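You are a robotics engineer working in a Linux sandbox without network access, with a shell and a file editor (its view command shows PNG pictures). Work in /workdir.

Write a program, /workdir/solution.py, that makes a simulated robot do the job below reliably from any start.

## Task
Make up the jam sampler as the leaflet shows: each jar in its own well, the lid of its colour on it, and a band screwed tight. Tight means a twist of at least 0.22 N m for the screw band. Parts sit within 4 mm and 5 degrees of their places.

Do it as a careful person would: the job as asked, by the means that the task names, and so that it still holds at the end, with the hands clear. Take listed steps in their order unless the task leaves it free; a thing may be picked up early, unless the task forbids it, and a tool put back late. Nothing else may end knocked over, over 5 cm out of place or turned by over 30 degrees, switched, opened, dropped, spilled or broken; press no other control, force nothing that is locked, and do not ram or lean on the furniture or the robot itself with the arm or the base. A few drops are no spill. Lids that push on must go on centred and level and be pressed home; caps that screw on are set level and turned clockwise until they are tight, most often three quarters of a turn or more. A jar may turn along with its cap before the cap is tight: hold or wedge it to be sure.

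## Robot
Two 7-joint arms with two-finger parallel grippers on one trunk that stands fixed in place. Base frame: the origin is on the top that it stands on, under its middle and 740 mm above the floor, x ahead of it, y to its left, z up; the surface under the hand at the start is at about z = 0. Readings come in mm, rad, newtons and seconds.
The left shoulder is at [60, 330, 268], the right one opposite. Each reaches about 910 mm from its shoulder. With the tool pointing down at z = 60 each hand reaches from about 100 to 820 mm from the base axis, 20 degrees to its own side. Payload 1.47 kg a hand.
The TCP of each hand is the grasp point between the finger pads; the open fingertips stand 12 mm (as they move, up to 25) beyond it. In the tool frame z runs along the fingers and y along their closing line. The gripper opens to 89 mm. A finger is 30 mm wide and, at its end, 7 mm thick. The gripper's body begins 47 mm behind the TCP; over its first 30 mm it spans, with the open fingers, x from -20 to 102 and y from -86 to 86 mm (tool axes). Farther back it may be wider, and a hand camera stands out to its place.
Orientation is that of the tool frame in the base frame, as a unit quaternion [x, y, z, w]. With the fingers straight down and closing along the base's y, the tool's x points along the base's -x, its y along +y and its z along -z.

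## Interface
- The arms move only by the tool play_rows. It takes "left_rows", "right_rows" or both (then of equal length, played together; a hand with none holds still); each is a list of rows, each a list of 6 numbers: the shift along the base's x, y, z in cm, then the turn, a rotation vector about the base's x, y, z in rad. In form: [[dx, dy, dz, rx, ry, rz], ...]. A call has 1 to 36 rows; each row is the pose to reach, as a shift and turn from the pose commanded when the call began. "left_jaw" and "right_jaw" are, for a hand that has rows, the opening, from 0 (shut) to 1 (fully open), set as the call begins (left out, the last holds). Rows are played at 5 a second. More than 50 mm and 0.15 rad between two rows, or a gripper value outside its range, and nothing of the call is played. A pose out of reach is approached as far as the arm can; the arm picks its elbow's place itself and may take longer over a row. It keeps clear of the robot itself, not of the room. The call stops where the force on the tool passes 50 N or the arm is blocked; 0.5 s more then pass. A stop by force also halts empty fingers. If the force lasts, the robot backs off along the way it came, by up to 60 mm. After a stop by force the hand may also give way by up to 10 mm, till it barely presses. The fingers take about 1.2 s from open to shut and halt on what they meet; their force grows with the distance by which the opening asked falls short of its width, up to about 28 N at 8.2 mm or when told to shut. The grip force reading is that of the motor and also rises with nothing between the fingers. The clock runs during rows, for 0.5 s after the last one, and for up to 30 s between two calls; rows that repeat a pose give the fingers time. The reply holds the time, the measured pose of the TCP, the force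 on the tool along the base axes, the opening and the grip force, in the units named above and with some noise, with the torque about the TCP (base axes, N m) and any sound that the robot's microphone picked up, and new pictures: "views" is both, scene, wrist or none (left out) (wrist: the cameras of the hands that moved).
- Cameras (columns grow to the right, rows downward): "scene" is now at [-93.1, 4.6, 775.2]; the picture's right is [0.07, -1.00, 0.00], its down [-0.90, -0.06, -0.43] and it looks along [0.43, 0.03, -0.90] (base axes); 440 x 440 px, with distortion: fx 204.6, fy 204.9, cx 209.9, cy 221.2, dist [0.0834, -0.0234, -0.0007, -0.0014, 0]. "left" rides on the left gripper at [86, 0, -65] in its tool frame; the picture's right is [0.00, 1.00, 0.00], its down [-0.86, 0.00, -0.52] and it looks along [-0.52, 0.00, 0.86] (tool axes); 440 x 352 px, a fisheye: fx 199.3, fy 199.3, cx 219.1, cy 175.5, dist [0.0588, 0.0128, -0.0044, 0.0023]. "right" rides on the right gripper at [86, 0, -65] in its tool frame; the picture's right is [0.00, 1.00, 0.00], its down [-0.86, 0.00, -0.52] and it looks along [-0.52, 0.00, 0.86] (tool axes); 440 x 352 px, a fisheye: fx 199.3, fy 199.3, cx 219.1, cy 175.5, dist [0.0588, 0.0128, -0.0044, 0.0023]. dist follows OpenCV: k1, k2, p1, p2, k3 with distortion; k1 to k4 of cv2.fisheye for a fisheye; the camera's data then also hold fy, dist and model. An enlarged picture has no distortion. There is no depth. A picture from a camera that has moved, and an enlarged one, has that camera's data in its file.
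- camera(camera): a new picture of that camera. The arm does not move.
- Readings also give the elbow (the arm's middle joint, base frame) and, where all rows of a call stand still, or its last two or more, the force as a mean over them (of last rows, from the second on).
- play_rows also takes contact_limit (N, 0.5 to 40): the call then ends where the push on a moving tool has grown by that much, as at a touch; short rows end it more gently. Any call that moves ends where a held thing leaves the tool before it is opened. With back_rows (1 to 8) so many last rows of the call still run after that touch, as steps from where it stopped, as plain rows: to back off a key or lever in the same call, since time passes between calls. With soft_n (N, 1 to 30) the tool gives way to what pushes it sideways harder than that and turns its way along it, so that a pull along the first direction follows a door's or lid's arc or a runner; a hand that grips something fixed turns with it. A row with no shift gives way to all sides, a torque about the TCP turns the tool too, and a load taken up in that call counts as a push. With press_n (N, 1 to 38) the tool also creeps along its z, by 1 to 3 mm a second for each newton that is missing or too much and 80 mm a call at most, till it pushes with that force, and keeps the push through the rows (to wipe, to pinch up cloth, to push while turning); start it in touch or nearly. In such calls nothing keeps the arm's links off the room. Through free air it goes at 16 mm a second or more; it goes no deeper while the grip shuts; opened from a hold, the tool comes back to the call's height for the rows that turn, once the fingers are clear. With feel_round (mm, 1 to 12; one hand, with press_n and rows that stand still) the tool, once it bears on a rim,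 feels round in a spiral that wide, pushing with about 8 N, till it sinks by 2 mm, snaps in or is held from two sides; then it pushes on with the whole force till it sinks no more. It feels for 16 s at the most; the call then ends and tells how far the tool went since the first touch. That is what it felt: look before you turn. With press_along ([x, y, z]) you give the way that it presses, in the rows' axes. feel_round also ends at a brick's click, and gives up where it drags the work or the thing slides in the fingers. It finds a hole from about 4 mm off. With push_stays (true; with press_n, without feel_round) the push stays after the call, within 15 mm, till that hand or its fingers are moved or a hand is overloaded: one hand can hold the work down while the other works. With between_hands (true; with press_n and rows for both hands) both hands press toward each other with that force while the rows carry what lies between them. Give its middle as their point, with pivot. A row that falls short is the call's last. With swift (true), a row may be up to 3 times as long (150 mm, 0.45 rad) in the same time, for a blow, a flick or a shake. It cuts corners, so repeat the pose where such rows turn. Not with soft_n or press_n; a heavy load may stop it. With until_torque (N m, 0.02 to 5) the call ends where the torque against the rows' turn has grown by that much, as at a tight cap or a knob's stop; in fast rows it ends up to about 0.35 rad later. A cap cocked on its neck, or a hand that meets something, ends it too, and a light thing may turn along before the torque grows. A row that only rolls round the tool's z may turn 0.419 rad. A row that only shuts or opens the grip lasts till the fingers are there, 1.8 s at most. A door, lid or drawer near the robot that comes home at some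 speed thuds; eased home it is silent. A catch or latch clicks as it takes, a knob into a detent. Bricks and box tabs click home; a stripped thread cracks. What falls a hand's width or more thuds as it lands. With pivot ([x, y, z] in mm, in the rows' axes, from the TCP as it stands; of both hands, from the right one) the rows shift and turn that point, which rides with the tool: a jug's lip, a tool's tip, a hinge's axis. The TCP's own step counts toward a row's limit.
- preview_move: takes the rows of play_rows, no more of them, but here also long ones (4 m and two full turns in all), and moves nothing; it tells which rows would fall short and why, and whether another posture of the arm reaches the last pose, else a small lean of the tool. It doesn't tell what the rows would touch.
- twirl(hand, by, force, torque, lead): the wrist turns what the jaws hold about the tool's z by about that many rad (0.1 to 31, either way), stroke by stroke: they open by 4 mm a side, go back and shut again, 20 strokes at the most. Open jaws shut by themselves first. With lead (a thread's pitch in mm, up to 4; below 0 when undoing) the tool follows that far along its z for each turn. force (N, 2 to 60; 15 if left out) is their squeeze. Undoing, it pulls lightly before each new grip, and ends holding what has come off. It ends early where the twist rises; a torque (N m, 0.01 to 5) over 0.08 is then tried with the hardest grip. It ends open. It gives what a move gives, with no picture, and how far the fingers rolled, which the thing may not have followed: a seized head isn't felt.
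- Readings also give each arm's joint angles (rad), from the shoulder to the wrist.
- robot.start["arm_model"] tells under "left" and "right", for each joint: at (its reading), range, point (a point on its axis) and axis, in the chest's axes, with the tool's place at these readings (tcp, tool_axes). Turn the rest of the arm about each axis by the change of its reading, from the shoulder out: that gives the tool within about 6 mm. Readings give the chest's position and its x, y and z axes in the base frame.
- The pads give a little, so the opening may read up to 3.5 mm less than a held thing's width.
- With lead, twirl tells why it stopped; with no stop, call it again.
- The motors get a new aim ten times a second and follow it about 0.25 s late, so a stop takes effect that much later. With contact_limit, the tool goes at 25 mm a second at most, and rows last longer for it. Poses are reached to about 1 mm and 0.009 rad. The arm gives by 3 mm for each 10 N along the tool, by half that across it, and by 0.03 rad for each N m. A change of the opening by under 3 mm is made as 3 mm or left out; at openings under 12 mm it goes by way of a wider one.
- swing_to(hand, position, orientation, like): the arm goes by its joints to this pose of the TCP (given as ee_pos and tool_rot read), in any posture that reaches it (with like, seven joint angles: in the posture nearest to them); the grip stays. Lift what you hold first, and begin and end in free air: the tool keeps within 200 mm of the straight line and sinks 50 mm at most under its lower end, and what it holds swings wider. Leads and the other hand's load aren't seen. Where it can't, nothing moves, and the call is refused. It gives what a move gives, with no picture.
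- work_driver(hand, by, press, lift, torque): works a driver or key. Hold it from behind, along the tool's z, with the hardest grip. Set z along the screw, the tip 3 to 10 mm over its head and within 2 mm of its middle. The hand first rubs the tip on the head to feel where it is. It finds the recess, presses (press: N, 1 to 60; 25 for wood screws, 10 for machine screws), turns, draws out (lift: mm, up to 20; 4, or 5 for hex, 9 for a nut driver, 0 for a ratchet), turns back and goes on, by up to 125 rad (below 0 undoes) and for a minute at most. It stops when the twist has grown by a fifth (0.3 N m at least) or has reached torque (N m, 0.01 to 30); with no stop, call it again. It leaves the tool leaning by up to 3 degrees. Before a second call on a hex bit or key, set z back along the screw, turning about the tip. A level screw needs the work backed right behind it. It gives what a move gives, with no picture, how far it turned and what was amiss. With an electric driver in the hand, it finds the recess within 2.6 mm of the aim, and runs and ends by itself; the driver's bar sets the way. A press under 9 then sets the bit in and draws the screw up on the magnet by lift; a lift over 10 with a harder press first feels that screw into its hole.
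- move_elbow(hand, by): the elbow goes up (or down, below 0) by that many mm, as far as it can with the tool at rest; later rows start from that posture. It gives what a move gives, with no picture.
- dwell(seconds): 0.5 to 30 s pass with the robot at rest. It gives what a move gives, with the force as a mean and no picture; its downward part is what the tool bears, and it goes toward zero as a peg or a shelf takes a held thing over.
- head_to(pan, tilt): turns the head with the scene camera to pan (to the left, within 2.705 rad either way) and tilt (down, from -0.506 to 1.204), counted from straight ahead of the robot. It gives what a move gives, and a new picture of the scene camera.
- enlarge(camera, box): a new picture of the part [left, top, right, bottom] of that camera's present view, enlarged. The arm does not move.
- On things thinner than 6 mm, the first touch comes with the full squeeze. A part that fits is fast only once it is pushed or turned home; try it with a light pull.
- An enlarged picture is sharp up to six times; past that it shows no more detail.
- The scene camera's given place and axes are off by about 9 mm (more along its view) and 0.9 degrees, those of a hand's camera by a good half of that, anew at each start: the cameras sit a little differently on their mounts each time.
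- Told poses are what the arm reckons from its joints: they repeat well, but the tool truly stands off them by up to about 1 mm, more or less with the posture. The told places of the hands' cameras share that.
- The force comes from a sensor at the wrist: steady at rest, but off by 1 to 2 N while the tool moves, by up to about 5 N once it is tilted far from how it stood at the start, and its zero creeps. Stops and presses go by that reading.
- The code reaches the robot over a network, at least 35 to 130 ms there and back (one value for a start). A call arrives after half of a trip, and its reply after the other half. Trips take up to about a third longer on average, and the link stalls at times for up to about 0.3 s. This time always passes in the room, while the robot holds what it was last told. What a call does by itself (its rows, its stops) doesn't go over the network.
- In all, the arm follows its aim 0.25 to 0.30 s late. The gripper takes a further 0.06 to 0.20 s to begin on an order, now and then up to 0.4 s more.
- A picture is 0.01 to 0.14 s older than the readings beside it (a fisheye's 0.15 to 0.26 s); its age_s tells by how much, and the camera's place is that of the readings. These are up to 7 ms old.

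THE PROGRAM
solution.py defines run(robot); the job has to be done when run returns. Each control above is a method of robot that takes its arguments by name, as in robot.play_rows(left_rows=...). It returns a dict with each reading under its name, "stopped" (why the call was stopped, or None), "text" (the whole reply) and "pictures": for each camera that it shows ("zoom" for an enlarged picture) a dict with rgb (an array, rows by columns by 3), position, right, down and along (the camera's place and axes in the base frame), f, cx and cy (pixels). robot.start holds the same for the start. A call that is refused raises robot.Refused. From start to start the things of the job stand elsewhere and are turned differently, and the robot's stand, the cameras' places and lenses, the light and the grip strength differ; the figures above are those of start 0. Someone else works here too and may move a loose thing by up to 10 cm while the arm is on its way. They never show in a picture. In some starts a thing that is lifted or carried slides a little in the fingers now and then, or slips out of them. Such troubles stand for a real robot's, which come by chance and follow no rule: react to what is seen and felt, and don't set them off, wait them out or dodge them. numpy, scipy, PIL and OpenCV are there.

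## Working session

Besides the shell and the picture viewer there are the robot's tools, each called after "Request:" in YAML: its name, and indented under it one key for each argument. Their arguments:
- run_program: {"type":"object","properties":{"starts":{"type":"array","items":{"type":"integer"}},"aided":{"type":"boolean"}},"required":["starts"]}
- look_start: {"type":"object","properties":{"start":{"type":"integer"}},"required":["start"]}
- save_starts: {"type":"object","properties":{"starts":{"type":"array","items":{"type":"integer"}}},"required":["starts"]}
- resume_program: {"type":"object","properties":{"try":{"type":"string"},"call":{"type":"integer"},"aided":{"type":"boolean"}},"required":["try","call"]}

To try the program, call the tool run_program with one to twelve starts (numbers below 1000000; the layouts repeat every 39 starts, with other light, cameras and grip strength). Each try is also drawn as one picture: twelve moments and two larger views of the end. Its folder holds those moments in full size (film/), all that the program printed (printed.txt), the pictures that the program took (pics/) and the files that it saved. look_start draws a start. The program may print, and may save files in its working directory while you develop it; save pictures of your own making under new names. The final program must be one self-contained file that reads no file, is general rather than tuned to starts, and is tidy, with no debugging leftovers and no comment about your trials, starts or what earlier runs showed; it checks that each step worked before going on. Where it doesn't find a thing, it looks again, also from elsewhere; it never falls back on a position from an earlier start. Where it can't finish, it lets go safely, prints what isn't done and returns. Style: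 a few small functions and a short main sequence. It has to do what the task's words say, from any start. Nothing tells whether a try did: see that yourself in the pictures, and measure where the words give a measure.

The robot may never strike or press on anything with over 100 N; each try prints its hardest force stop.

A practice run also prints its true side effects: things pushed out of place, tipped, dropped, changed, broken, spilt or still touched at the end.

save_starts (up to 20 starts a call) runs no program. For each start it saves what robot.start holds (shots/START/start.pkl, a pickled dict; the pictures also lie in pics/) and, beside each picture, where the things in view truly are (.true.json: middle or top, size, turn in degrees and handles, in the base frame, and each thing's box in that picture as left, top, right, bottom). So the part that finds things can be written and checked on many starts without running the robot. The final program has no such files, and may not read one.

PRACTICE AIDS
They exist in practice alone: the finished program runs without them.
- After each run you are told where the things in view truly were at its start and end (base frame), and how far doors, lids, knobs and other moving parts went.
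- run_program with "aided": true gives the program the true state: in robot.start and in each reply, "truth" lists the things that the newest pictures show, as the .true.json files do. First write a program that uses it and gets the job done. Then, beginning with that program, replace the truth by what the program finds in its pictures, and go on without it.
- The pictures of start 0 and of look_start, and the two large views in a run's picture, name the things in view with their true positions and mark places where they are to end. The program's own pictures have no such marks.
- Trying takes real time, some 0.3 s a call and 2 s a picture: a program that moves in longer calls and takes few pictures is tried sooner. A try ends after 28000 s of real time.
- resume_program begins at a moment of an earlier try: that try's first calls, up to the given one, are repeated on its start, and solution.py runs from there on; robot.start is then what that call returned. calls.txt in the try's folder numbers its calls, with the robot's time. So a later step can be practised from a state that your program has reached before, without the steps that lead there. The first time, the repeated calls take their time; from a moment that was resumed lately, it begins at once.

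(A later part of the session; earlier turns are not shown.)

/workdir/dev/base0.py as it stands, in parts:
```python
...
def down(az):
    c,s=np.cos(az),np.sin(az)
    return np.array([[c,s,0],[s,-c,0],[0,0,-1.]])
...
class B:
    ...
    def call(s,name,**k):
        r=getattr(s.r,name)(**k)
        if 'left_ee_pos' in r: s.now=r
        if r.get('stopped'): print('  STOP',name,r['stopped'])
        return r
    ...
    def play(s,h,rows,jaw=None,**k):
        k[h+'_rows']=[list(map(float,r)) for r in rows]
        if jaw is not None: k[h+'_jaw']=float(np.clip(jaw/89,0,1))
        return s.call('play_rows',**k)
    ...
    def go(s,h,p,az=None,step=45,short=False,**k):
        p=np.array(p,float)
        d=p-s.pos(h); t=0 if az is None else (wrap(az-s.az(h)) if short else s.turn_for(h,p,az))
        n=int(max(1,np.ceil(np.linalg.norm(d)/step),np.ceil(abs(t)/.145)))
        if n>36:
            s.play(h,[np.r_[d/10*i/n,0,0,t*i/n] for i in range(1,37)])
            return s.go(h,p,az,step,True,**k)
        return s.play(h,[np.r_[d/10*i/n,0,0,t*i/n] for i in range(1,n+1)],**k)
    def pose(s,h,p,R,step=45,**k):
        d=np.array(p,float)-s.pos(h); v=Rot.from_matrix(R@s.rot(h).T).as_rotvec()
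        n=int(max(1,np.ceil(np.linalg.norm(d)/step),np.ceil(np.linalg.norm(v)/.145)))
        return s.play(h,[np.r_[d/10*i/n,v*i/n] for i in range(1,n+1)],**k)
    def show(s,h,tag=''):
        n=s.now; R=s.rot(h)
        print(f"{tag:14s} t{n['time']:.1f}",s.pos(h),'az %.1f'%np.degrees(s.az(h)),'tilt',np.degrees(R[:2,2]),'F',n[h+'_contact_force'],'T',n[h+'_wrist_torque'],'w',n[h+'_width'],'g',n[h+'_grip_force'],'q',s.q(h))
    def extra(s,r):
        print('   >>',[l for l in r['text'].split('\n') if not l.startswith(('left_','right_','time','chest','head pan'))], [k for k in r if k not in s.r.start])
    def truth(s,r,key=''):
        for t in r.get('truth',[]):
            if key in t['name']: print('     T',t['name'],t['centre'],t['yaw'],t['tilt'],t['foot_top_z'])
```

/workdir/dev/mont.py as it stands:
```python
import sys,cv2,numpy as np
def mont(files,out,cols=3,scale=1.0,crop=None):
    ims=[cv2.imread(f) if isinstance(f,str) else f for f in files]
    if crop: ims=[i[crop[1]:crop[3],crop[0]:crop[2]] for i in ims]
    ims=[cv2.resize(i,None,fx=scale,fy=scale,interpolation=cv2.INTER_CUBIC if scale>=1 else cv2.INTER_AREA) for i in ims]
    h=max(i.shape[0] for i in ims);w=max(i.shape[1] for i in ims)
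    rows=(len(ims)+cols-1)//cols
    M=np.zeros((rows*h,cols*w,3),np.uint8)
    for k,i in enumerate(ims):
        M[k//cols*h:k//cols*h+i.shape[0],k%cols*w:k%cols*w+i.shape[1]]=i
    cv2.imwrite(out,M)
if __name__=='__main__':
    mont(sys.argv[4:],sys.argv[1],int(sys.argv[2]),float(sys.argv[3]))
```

```bash
cd /workdir; head -24 runs/005_start0/printed.txt | grep -v STOP | cut -c1-700; ls runs/005_start0/pics; python3 dev/mont.py view/a.png 3 1.2 $(ls runs/005_start0/pics/*.png | grep -v 000_ | grep -v left)
```

```text
left (83, 215, 55) -1.4 {'stopped': None, 'text': "left hand would fall short: row 1, 2 (row 1: the arm would meet the robot's body; short by 94.0 mm and 0.942 rad; no clear posture reaches the last pose from here; it does with the tool turned by [-0.052, 0.262, 0.0] rad about the base axes)", 'left hand would fall short': "row 1, 2 (row 1: the arm would meet the robot's body; short by 94.0 mm and 0.942 rad; no clear posture reaches the last pose from here; it does with the tool turned by [-0.052, 0.262, 0.0] rad about the base axes)", 'truth': [{'name': 'jam caddy', 'centre': [323.0, 70.0, 14.0], 'size': [356.0, 108.0, 28.0], 'yaw': -90.0, 'tilt': 0, 'foot_top_z': [0.0, 28.0]}, {'name': 'st
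left (83, 215, 55) 0 {'stopped': None, 'text': "left hand would fall short: row 1, 2 (row 1: the arm would meet the robot's body; short by 128.0 mm and 0.89 rad; no clear posture reaches the last pose from here)", 'left hand would fall short': "row 1, 2 (row 1: the arm would meet the robot's body; short by 128.0 mm and 0.89 rad; no clear posture reaches the last pose from here)", 'truth': [{'name': 'jam caddy', 'centre': [323.0, 70.0, 14.0], 'size': [356.0, 108.0, 28.0], 'yaw': -90.0, 'tilt': 0, 'foot_top_z': [0.0, 28.0]}, {'name': 'strawberry jam jar', 'centre': [190.0, 74.0, 35.0], 'size': [56.0, 56.0, 70.0], 'yaw': -139.0, 'tilt': 0, 'foot_top_z': [0.0, 70.0]}, {'name': 'red flat lid', 'c
left (114, 430, 22) 1.0 {'stopped': None, 'text': "left hand would fall short: row 1, 2 (row 1: the arm would meet the robot's body; short by 34.0 mm and 0.192 rad; no clear posture reaches the last pose from here; it does with the tool turned by [-0.262, -0.052, 0.0] rad about the base axes)", 'left hand would fall short': "row 1, 2 (row 1: the arm would meet the robot's body; short by 34.0 mm and 0.192 rad; no clear posture reaches the last pose from here; it does with the tool turned by [-0.262, -0.052, 0.0] rad about the base axes)", 'truth': [{'name': 'jam caddy', 'centre': [323.0, 70.0, 14.0], 'size': [356.0, 108.0, 28.0], 'yaw': -90.0, 'tilt': 0, 'foot_top_z': [0.0, 28.0]}, {'name': '
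left (33, 172, 22) -1.0 {'stopped': None, 'text': 'left hand would fall short: row 2 (row 2: joint 2, 4 at its end (1 is at the shoulder); short by 46.0 mm and 0.0 rad; another posture of the arm reaches the last pose)', 'left hand would fall short': 'row 2 (row 2: joint 2, 4 at its end (1 is at the shoulder); short by 46.0 mm and 0.0 rad; another posture of the arm reaches the last pose)', 'truth': [{'name': 'jam caddy', 'centre': [323.0, 70.0, 14.0], 'size': [356.0, 108.0, 28.0], 'yaw': -90.0, 'tilt': 0, 'foot_top_z': [0.0, 28.0]}, {'name': 'strawberry jam jar', 'centre': [190.0, 74.0, 35.0], 'size': [56.0, 56.0, 70.0], 'yaw': -139.0, 'tilt': 0, 'foot_top_z': [0.0, 70.0]}, {'name': 'red fl
right (83, 215, 55) -1.0 {'stopped': None, 'text': 'right hand would fall short: row 1, 2 (row 1: the arm would meet the other arm; short by 87.0 mm and 0.75 rad; no clear posture reaches the last pose from here; it does with the tool turned by [0.14, -0.227, 0.0] rad about the base axes)', 'right hand would fall short': 'row 1, 2 (row 1: the arm would meet the other arm; short by 87.0 mm and 0.75 rad; no clear posture reaches the last pose from here; it does with the tool turned by [0.14, -0.227, 0.0] rad about the base axes)', 'truth': [{'name': 'jam caddy', 'centre': [323.0, 70.0, 14.0], 'size': [356.0, 108.0, 28.0], 'yaw': -90.0, 'tilt': 0, 'foot_top_z': [0.0, 28.0]}, {'name': 'strawberr
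right (146, -424, 35) -0.8 {'stopped': None, 'text': "right hand would fall short: row 1, 2 (row 1: the arm would meet the robot's body; short by 26.0 mm and 0.192 rad; no clear posture reaches the last pose from here; it does with the tool turned by [0.175, -0.192, 0.0] rad about the base axes)", 'right hand would fall short': "row 1, 2 (row 1: the arm would meet the robot's body; short by 26.0 mm and 0.192 rad; no clear posture reaches the last pose from here; it does with the tool turned by [0.175, -0.192, 0.0] rad about the base axes)", 'truth': [{'name': 'jam caddy', 'centre': [323.0, 70.0, 14.0], 'size': [356.0, 108.0, 28.0], 'yaw': -90.0, 'tilt': 0, 'foot_top_z': [0.0, 28.0]}, {'name'
right (100, 22, 55) 0 {'stopped': None, 'text': 'every row is in reach', 'every row is in reach': '', 'truth': [{'name': 'jam caddy', 'centre': [323.0, 70.0, 14.0], 'size': [356.0, 108.0, 28.0], 'yaw': -90.0, 'tilt': 0, 'foot_top_z': [0.0, 28.0]}, {'name': 'strawberry jam jar', 'centre': [190.0, 74.0, 35.0], 'size': [56.0, 56.0, 70.0], 'yaw': -139.0, 'tilt': 0, 'foot_top_z': [0.0, 70.0]}, {'name': 'red flat lid', 'centre': [337.0, -301.0, 22.0], 'size': [50.0, 50.0, 4.0], 'yaw': 177.0, 'tilt': 0, 'foot_top_z': [20.0, 24.0]}, {'name': 'grape jam jar', 'centre': [545.0, 327.0, 35.0], 'size': [56.0, 56.0, 70.0], 'yaw': 86.0, 'tilt': 0, 'foot_top_z': [0.0, 70.0]}, {'name': 'purple flat lid', 'ce
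left (100, 22, 55) 0 {'stopped': None, 'text': 'every row is in reach', 'every row is in reach': '', 'truth': [{'name': 'jam caddy', 'centre': [323.0, 70.0, 14.0], 'size': [356.0, 108.0, 28.0], 'yaw': -90.0, 'tilt': 0, 'foot_top_z': [0.0, 28.0]}, {'name': 'strawberry jam jar', 'centre': [190.0, 74.0, 35.0], 'size': [56.0, 56.0, 70.0], 'yaw': -139.0, 'tilt': 0, 'foot_top_z': [0.0, 70.0]}, {'name': 'red flat lid', 'centre': [337.0, -301.0, 22.0], 'size': [50.0, 50.0, 4.0], 'yaw': 177.0, 'tilt': 0, 'foot_top_z': [20.0, 24.0]}, {'name': 'grape jam jar', 'centre': [545.0, 327.0, 35.0], 'size': [56.0, 56.0, 70.0], 'yaw': 86.0, 'tilt': 0, 'foot_top_z': [0.0, 70.0]}, {'name': 'purple flat lid', 'cen
left (950, 22, 55) 0 {'stopped': None, 'text': 'left hand would fall short: row 1, 2 (row 1: the arm is stretched; short by 270.0 mm and 1.309 rad; no clear posture reaches the last pose from here)', 'left hand would fall short': 'row 1, 2 (row 1: the arm is stretched; short by 270.0 mm and 1.309 rad; no clear posture reaches the last pose from here)', 'truth': [{'name': 'jam caddy', 'centre': [323.0, 70.0, 14.0], 'size': [356.0, 108.0, 28.0], 'yaw': -90.0, 'tilt': 0, 'foot_top_z': [0.0, 28.0]}, {'name': 'strawberry jam jar', 'centre': [190.0, 74.0, 35.0], 'size': [56.0, 56.0, 70.0], 'yaw': -139.0, 'tilt': 0, 'foot_top_z': [0.0, 70.0]}, {'name': 'red flat lid', 'centre': [337.0, -301.0, 22.0
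go             t5.1 [379.3 399.7 199.7] az 17.0 tilt [-0.24  0.08] F [0.1, -0.1, -0.2] T [0.01, 0.02, 0.0] w 88.8 g 0.1 q [-0.46 -0.47  0.23  2.56  0.12  1.05 -0.02]
pose           t6.5 [380.1 400.5  45.4] az 17.2 tilt [ 0.15 -0.21] F [-0.2, -0.2, 0.1] T [0.03, -0.02, 0.01] w 88.8 g 0.1 q [-0.47 -0.08  0.26  2.76  0.06  0.46  0.04]
pose           t7.3 [380.3 400.4  45.6] az 17.2 tilt [ 0.36 -0.06] F [-0.1, -0.2, 0.3] T [0.03, -0.02, 0.01] w 88.8 g 0.0 q [-0.47 -0.08  0.26  2.76  0.06  0.46  0.04]
touch 89       t12.3 [379.3 399.5  12.7] az 17.2 tilt [-0.1  -0.13] F [-0.2, -0.1, 0.1] T [0.02, 0.01, 0.02] w 88.8 g 0.2 q [-0.48  0.05  0.26  2.76 -0.04  0.33  0.11]
   >> ["left joints allow a turn about the tool's z of: [3.142, -2.967]", "stopped in row 13 (left hand): the force on the tool changed by as much as was asked; the commanded pose now lies on the row's line, as far along as the tool got"] ["left joints allow a turn about the tool's z of", 'stopped in row 13 (left hand)']
up             t13.1 [380.3 399.6  44.9] az 17.2 tilt [ 0.02 -0.11] F [0.1, 0.0, -0.4] T [0.01, 0.02, 0.01] w 88.8 g 0.0 q [-0.47 -0.08  0.26  2.76  0.05  0.46  0.05]
touch 76       t18.0 [380.3 400.4  17.4] az 17.2 tilt [ 0.02 -0.11] F [-0.3, -0.3, 1.0] T [0.06, -0.01, 0.01] w 75.8 g 0.1 q [-0.48  0.03  0.26  2.76 -0.02  0.35  0.1 ]
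up             t18.8 [379.6 399.3  44.6] az 17.2 tilt [ 0.13 -0.1 ] F [-0.2, -0.1, -0.2] T [0.01, -0.04, 0.0] w 75.8 g 0.0 q [-0.47 -0.08  0.26  2.76  0.05  0.46  0.05]
touch 66       t23.2 [380.1 400.4  20.2] az 17.2 tilt [ 0.13 -0.1 ] F [0.2, -0.2, 0.5] T [0.04, 0.02, 0.0] w 65.9 g 0.2 q [-0.47  0.02  0.26  2.76 -0.01  0.36  0.09]
up             t24.0 [379.9 399.3  44.9] az 17.2 tilt [ 0.13 -0.1 ] F [-0.1, -0.2, 0.0] T [0.04, -0.01, -0.01] w 65.9 g 0.1 q [-0.46 -0.08  0.26  2.76  0.05  0.46  0.05]
touch 56       t28.2 [379.9 400.6  22.5] az 17.2 tilt [ 0.13 -0.1 ] F [0.2, 0.0, 0.6] T [0.01, 0.01, 0.0] w 55.9 g 0.1 q [-0.47  0.01  0.26  2.76 -0.    0.37  0.08]
000_left.json
000_left.png
000_right.json
000_right.png
000_scene.json
000_scene.png
052_right.json
052_right.png
052_scene.json
052_scene.png
053_zoom.json
053_zoom.png
055_zoom.json
055_zoom.png
060_right.json
060_right.png
060_scene.json
060_scene.png
```

View /workdir/view/a.png

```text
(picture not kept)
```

```bash
cd /workdir
cat > dev/util.py <<'E'
import json,cv2,numpy as np,glob,pickle
np.set_printoptions(precision=2,suppress=True,linewidth=200)
def load(f):
    p=json.load(open(f[:-4]+'.json')); p={k:(np.array(v) if isinstance(v,list) else v) for k,v in p.items()}
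    p['rgb']=cv2.imread(f)[:,:,::-1].copy(); return p
def project(p,P):
    d=np.asarray(P,float)-p['position']; x,y,z=d@p['right'],d@p['down'],d@p['along']
    m=p.get('model')
    if m=='fisheye':
        r=np.hypot(x,y); t=np.arctan2(r,z); k=p['dist']; s=t*(1+k[0]*t**2+k[1]*t**4+k[2]*t**6+k[3]*t**8)/np.maximum(r,1e-9); u,v=x*s,y*s
    else:
        z=np.maximum(z,1e-3); u,v=x/z,y/z
        if m=='radial':
            k=p['dist']; r2=u*u+v*v; s=1+k[0]*r2+k[1]*r2**2+k[4]*r2**3
            u,v=u*s+2*k[2]*u*v+k[3]*(r2+2*u*u),v*s+k[2]*(r2+2*v*v)+2*k[3]*u*v
    return np.stack([p['cx']+p['f']*u,p['cy']+p.get('fy',p['f'])*v],-1)
def rect(p,c,yaw,z,hw,hh,res):
    a,b=np.meshgrid(np.arange(-hw,hw+1e-6,res),-np.arange(-hh,hh+1e-6,res))
    P=np.stack([c[0]+a*np.cos(yaw)-b*np.sin(yaw),c[1]+a*np.sin(yaw)+b*np.cos(yaw),a*0+z],-1)
    return cv2.remap(p['rgb'],project(p,P).astype(np.float32),None,cv2.INTER_LINEAR)
def things(s):
    th={}
    for c in ['scene','left','right']:
        for t in json.load(open(f'/workdir/shots/{s%39}/pics/000_{c}.true.json'))['things']: th[(t['name'],tuple(t['centre']))]=t
    return list(th.values())
def save(f,im): cv2.imwrite(f,im[:,:,::-1])
E
cat > dev/t1.py <<'E'
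from util import *
ims=[]
for f,s in [('../shots/4/pics/000_left.png',4),('../runs/003_start2/pics/008_zoom.png',2),('../runs/005_start0/pics/052_right.png',0)]:
    t=[t for t in things(s) if t['name']=='jam caddy'][0]
    im=rect(load(f),t['centre'],np.radians(t['yaw']),28,200,66,0.25)
    for x in range(-200,201,20): cv2.line(im,((x+200)*4,0),((x+200)*4,12),(255,255,0),1); cv2.putText(im,str(x),((x+200)*4,24),0,.4,(255,255,0))
    ims.append(im)
save('../view/a.png',np.vstack(ims))
E
cd dev; python3 t1.py
```

```text
(no output)
```

View /workdir/view/a.png

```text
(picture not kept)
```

```bash
cd /workdir
cat dev/base0.py > solution.py; cat >> solution.py <<'E'
def run(robot):
    b=B(robot)
    def pic(h,key=None,zoom=True):
        r=robot.camera(camera=h)
        if key: b.truth(r,key)
        if zoom: robot.enlarge(camera=h,box=[130,120,310,300])
    def exact(h,p,az):
        b.go(h,p,az); b.pose(h,p,down(az))
    h='left'; az=-0.6
    exact(h,(443,117,140),az); pic(h,'peach')
    b.pose(h,(443,117,58),down(az)); b.show(h,'at jar')
    b.play(h,[[0]*6],jaw=0); b.show(h,'shut'); pic(h,'peach')
    b.go(h,(443,117,110)); b.call('dwell',seconds=1); b.show(h,'lifted')
    exact(h,(337,27,95),az); b.show(h,'over'); pic(h,'peach')
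    r=b.go(h,(337,27,55),step=3,contact_limit=4); b.show(h,'in'); pic(h,'peach')
    b.play(h,[[0]*6],jaw=68); b.go(h,(337,27,150)); pic(h,'peach')
    b.go(h,(380,400,200),0.3)
    h='right'; az=0.6
    b.go(h,(341,-214,220),az)
    exact(h,(341,-214,90),az); b.play(h,[[0]*6],jaw=66); pic(h,'orange')
    b.pose(h,(341,-214,41),down(az)); b.show(h,'at lid')
    b.play(h,[[0]*6],jaw=0); b.show(h,'shut'); pic(h,'orange')
    b.go(h,(341,-214,130)); b.call('dwell',seconds=1); b.show(h,'lifted')
    exact(h,(337,27,112),az); b.show(h,'over'); pic(h,'orange')
    r=b.go(h,(337,27,85),step=2,contact_limit=3); b.show(h,'on'); pic(h,'orange')
    b.play(h,[[0]*6],jaw=66); b.go(h,(337,27,150)); pic(h,'orange')
    az=-1.57
    exact(h,(425,25,110),az); b.play(h,[[0]*6],jaw=64); pic(h,'band')
    az=-0.3
    exact(h,(425,25,110),az);
    b.pose(h,(425,25,25),down(az)); b.show(h,'at band')
    b.play(h,[[0]*6],jaw=0); b.show(h,'shut'); pic(h,'band')
    b.go(h,(425,25,130)); b.call('dwell',seconds=1); b.show(h,'lifted')
    az=2.8
    exact(h,(337,27,115),az); b.show(h,'over'); pic(h,'band')
    r=b.go(h,(337,27,85),step=2,contact_limit=3); b.show(h,'on'); pic(h,'band')
    for i in range(14):
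        r=b.play(h,[[0,0,0,0,0,-0.1*k] for k in range(1,5)],press_n=8,until_torque=0.3); b.show(h,'turn'); b.extra(r)
        r=robot.camera(camera=h)
        for t in r['truth']:
            if abs(t['centre'][0]-337)<20 and abs(t['centre'][1]-27)<60: print('      ',t['name'],t['centre'],t['yaw'],t['tilt'],end='')
        print()
E
```

```text
(no output)
```

Request:
run_program:
  starts: [0]
  aided: true

```text
start 0: the program ran to its end; ended at 93 s after 93 calls; force stops 0; side effects: js caddy is still touched; js band0 is still touched; picture: runs/006_start0/film.png
truly, at the start (base frame, mm): jam caddy middle [323.0, 70.0, 14.0], turned -90.0 degrees; strawberry jam jar middle [190.0, 74.0, 35.0], turned -139.0 degrees; red flat lid middle [337.0, -301.0, 22.0], turned 177.0 degrees; grape jam jar middle [545.0, 327.0, 35.0], turned 86.0 degrees; purple flat lid middle [253.0, -209.0, 22.0], turned 177.0 degrees; peach jam jar middle [443.0, 117.0, 35.0], turned -64.0 degrees; orange flat lid middle [341.0, -214.0, 22.0], turned 177.0 degrees; mint jam jar middle [145.0, 180.0, 35.0], turned 72.0 degrees; green flat lid middle [249.0, -297.0, 22.0], turned 177.0 degrees; screw band middle [425.0, 25.0, 7.0], turned -177.0 degrees; screw band middle [66.0, -187.0, 7.0], turned 38.0 degrees; screw band middle [33.0, 172.0, 7.0], turned -26.0 degrees; screw band middle [223.0, 313.0, 7.0], turned -120.0 degrees; sampler leaflet middle [631.0, 49.0, 133.0], turned -97.0 degrees; lid rest middle [295.0, -255.0, 10.0], turned -93.0 degrees
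truly, at the end (base frame, mm): jam caddy middle [324.0, 71.0, 14.0], turned -90.0 degrees; strawberry jam jar middle [190.0, 74.0, 35.0], turned -139.0 degrees; red flat lid middle [337.0, -301.0, 22.0], turned 177.0 degrees; grape jam jar middle [545.0, 327.0, 35.0], turned 86.0 degrees; purple flat lid middle [253.0, -209.0, 22.0], turned 177.0 degrees; peach jam jar middle [481.0, 72.0, 35.0], turned -64.0 degrees; orange flat lid middle [342.0, 29.0, 14.0], turned -175.0 degrees; mint jam jar middle [145.0, 180.0, 35.0], turned 72.0 degrees; green flat lid middle [249.0, -297.0, 22.0], turned 177.0 degrees; screw band middle [339.0, 28.0, 32.0], turned 42.0 degrees; screw band middle [66.0, -187.0, 7.0], turned 38.0 degrees; screw band middle [33.0, 172.0, 7.0], turned -26.0 degrees; screw band middle [223.0, 313.0, 7.0], turned -120.0 degrees; sampler leaflet middle [631.0, 49.0, 133.0], turned -97.0 degrees; lid rest middle [295.0, -255.0, 10.0], turned -93.0 degrees
2 g 26.9 q [ 0.63  0.26  0.28  2.3  -0.13  0.59  1.8 ]
   >> ["right joints allow a turn about the tool's z of: [1.396, -5.411]"] ["right joints allow a turn about the tool's z of"]
       jam caddy [324.0, 71.0, 14.0] -90.0 0       orange flat lid [342.0, 29.0, 14.0] -174.0 0       screw band [338.0, 28.0, 32.0] 156.0 1
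turn           t86.5 [337.8  27.4  49.5] az -68.7 tilt [-0.06 -0.09] F [-0.3, -2.3, 7.6] T [-0.07, 0.13, 0.08] w 56.2 g 27.0 q [ 0.69  0.26  0.21  2.31 -0.1   0.59  2.18]
   >> ["right joints allow a turn about the tool's z of: [1.047, -5.934]"] ["right joints allow a turn about the tool's z of"]
       jam caddy [324.0, 71.0, 14.0] -90.0 0       orange flat lid [342.0, 29.0, 14.0] -174.0 0       screw band [338.0, 29.0, 32.0] 133.0 1
turn           t87.9 [337.8  27.5  49.5] az -91.5 tilt [-0.16  0.  ] F [0.0, -2.4, 7.4] T [-0.05, 0.11, 0.08] w 56.2 g 27.5 q [ 0.75  0.25  0.15  2.31 -0.07  0.59  2.56]
   >> ["right joints allow a turn about the tool's z of: [0.524, -6.283]"] ["right joints allow a turn about the tool's z of"]
       jam caddy [324.0, 71.0, 14.0] -90.0 0       orange flat lid [342.0, 29.0, 14.0] -174.0 0       screw band [338.0, 29.0, 32.0] 110.0 0
turn           t89.4 [337.8  27.7  49.5] az -114.3 tilt [-0.06  0.1 ] F [0.6, -0.4, 6.7] T [-0.01, 0.12, 0.05] w 56.2 g 27.4 q [ 0.81  0.25  0.09  2.31 -0.04  0.58  2.94]
   >> ["right joints allow a turn about the tool's z of: [0.175, -6.283]"] ["right joints allow a turn about the tool's z of"]
       jam caddy [324.0, 71.0, 14.0] -90.0 0       orange flat lid [342.0, 30.0, 14.0] -174.0 0       screw band [339.0, 29.0, 32.0] 88.0 0
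turn           t90.8 [338.1  27.8  49.4] az -137.4 tilt [0. 0.] F [0.1, -0.4, 6.8] T [-0.05, 0.1, 0.03] w 56.2 g 27.1 q [ 1.52  0.31 -0.61  2.3   0.3   0.61  3.09]
   >> ["right joints allow a turn about the tool's z of: [0.524, -6.283]"] ["right joints allow a turn about the tool's z of"]
       jam caddy [324.0, 71.0, 14.0] -90.0 0       orange flat lid [342.0, 29.0, 14.0] -175.0 0       screw band [339.0, 28.0, 32.0] 65.0 0
turn           t92.5 [338.3  27.6  49.4] az -160.5 tilt [0. 0.] F [-0.4, -0.6, 7.0] T [-0.04, 0.12, 0.06] w 56.2 g 27.5 q [ 2.09  0.68 -1.21  2.24  0.9   0.86  3.09]
   >> ["right joints allow a turn about the tool's z of: [0.0, -6.283]"] ["right joints allow a turn about the tool's z of"]
       jam caddy [324.0, 71.0, 14.0] -90.0 0       orange flat lid [342.0, 29.0, 14.0] -175.0 0       screw band [339.0, 28.0, 32.0] 42.0 0
```

```bash
cd /workdir; head -42 runs/006_start0/printed.txt | cut -c1-150;  python3 dev/mont.py view/a.png 5 0.8 $(ls runs/006_start0/pics/*zoom.png)
```

```text
     T peach jam jar [443.0, 117.0, 35.0] -64.0 0 [0.0, 70.0]
at jar         t7.7 [442.5 116.8  57.4] az -34.1 tilt [-0.21 -0.3 ] F [0.0, 0.0, -0.1] T [0.01, 0.01, 0.01] w 88.8 g 0.1 q [-0.22  0.26  0.71  2.35 -0
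shut           t9.7 [442.3 117.1  57.3] az -34.1 tilt [-0.21 -0.3 ] F [0.0, -0.3, -0.1] T [0.04, 0.0, 0.0] w 0.0 g 17.8 q [-0.22  0.26  0.71  2.35 -0.
     T peach jam jar [480.0, 72.0, 35.0] -64.0 0 [0.0, 70.0]
lifted         t12.4 [443.7 116.8 110.3] az -34.1 tilt [-0.21 -0.3 ] F [-0.1, -0.1, 0.0] T [0.01, -0.03, 0.0] w 0.0 g 17.5 q [-0.27  0.1   0.78  2.32 
over           t14.8 [337.7  27.6  95.3] az -34.3 tilt [-0.14 -0.08] F [-0.1, -0.2, 0.0] T [0.03, -0.02, 0.0] w 0.0 g 17.9 q [-0.09  0.04  0.92  2.44 
     T peach jam jar [480.0, 72.0, 35.0] -64.0 0 [0.0, 70.0]
in             t18.3 [336.1  26.2  55. ] az -34.4 tilt [-0.14 -0.08] F [-0.1, -0.2, -0.1] T [0.04, -0.01, 0.0] w 0.0 g 17.5 q [-0.03  0.19  0.84  2.46
     T peach jam jar [480.0, 72.0, 35.0] -64.0 0 [0.0, 70.0]
     T peach jam jar [480.0, 72.0, 35.0] -64.0 0 [0.0, 70.0]
     T orange flat lid [341.0, -214.0, 22.0] 177.0 0 [20.0, 24.0]
at lid         t33.3 [ 340.6 -213.9   40.4] az 34.8 tilt [-0.22 -0.07] F [0.0, 0.1, 0.3] T [-0.02, 0.01, 0.0] w 65.9 g 0.1 q [ 0.12 -0.14  0.29  2.84 
shut           t35.2 [ 340.4 -213.8   40.7] az 34.8 tilt [-0.14  0.08] F [0.1, -0.1, 0.0] T [0.03, 0.02, 0.01] w 49.2 g 27.5 q [ 0.13 -0.14  0.29  2.8
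     T orange flat lid [341.0, -213.0, 22.0] 177.0 0 [20.0, 24.0]
lifted         t38.0 [ 341.  -214.6  130.2] az 34.8 tilt [-0.14  0.08] F [0.3, 0.0, 0.2] T [-0.01, 0.05, -0.01] w 49.2 g 27.2 q [ 0.15 -0.44  0.24  2.
over           t42.2 [337.   28.  112.1] az 34.2 tilt [ 0.14 -0.08] F [0.1, 0.1, 0.0] T [-0.02, 0.02, 0.01] w 49.2 g 27.5 q [ 0.32  0.13  0.6   2.27 -
     T orange flat lid [338.0, 28.0, 93.0] 177.0 0 [91.0, 96.0]
on             t45.8 [337.5  26.9  84.6] az 34.1 tilt [0.11 0.03] F [0.2, -0.1, 0.3] T [0.0, 0.04, 0.0] w 49.2 g 27.2 q [ 0.34  0.2   0.58  2.29 -0.17
     T orange flat lid [338.0, 27.0, 66.0] 177.0 0 [64.0, 68.0]
     T orange flat lid [341.0, 29.0, 14.0] -174.0 0 [12.0, 16.0]
     T screw band [425.0, 25.0, 7.0] -177.0 0 [0.0, 14.0]
     T screw band [66.0, -187.0, 7.0] 38.0 0 [0.0, 14.0]
     T screw band [33.0, 172.0, 7.0] -26.0 0 [0.0, 14.0]
     T screw band [223.0, 313.0, 7.0] -120.0 0 [0.0, 14.0]
at band        t57.7 [425.5  25.4  25.3] az -17.2 tilt [0.13 0.1 ] F [0.1, 0.3, 0.6] T [-0.05, 0.0, 0.0] w 65.5 g 0.1 q [ 0.34  0.49  0.44  2.08 -0.34
shut           t59.5 [425.2  24.9  25. ] az -17.2 tilt [0.13 0.1 ] F [0.2, 0.0, 0.3] T [0.0, 0.04, 0.0] w 56.2 g 26.6 q [ 0.34  0.49  0.44  2.08 -0.34
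     T screw band [425.0, 25.0, 7.0] -177.0 0 [0.0, 14.0]
     T screw band [66.0, -187.0, 7.0] 38.0 0 [0.0, 14.0]
     T screw band [33.0, 172.0, 7.0] -26.0 0 [0.0, 14.0]
     T screw band [223.0, 313.0, 7.0] -120.0 0 [0.0, 14.0]
lifted         t62.3 [424.7  24.8 129.7] az -17.2 tilt [0.13 0.1 ] F [0.1, 0.0, 0.1] T [0.0, 0.01, 0.0] w 56.2 g 27.1 q [ 0.28  0.28  0.52  2.03 -0.18
over           t68.1 [337.1  26.9 114.8] az 160.3 tilt [-0.11  0.02] F [0.3, 0.2, 0.4] T [-0.03, 0.04, 0.0] w 56.2 g 26.8 q [-0.15  0.21  1.07  2.26 -
     T screw band [338.0, 27.0, 97.0] 1.0 0 [89.0, 104.0]
     T screw band [66.0, -187.0, 7.0] 38.0 0 [0.0, 14.0]
     T screw band [33.0, 172.0, 7.0] -26.0 0 [0.0, 14.0]
     T screw band [223.0, 313.0, 7.0] -120.0 0 [0.0, 14.0]
on             t71.8 [337.2  27.1  84.9] az 160.3 tilt [-0.11  0.02] F [0.1, 0.2, 0.1] T [-0.03, 0.03, 0.01] w 56.2 g 27.0 q [-0.07  0.3   0.99  2.28 
     T screw band [338.0, 27.0, 67.0] 1.0 0 [60.0, 74.0]
     T screw band [66.0, -187.0, 7.0] 38.0 0 [0.0, 14.0]
     T screw band [33.0, 172.0, 7.0] -26.0 0 [0.0, 14.0]
     T screw band [223.0, 313.0, 7.0] -120.0 0 [0.0, 14.0]
turn           t73.4 [337.1  27.8  71.5] az 137.5 tilt [-0.21  0.08] F [0.4, 0.1, 0.2] T [-0.01, 0.07, 0.0] w 56.2 g 27.0 q [ 0.03  0.31  0.88  2.29 -
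```

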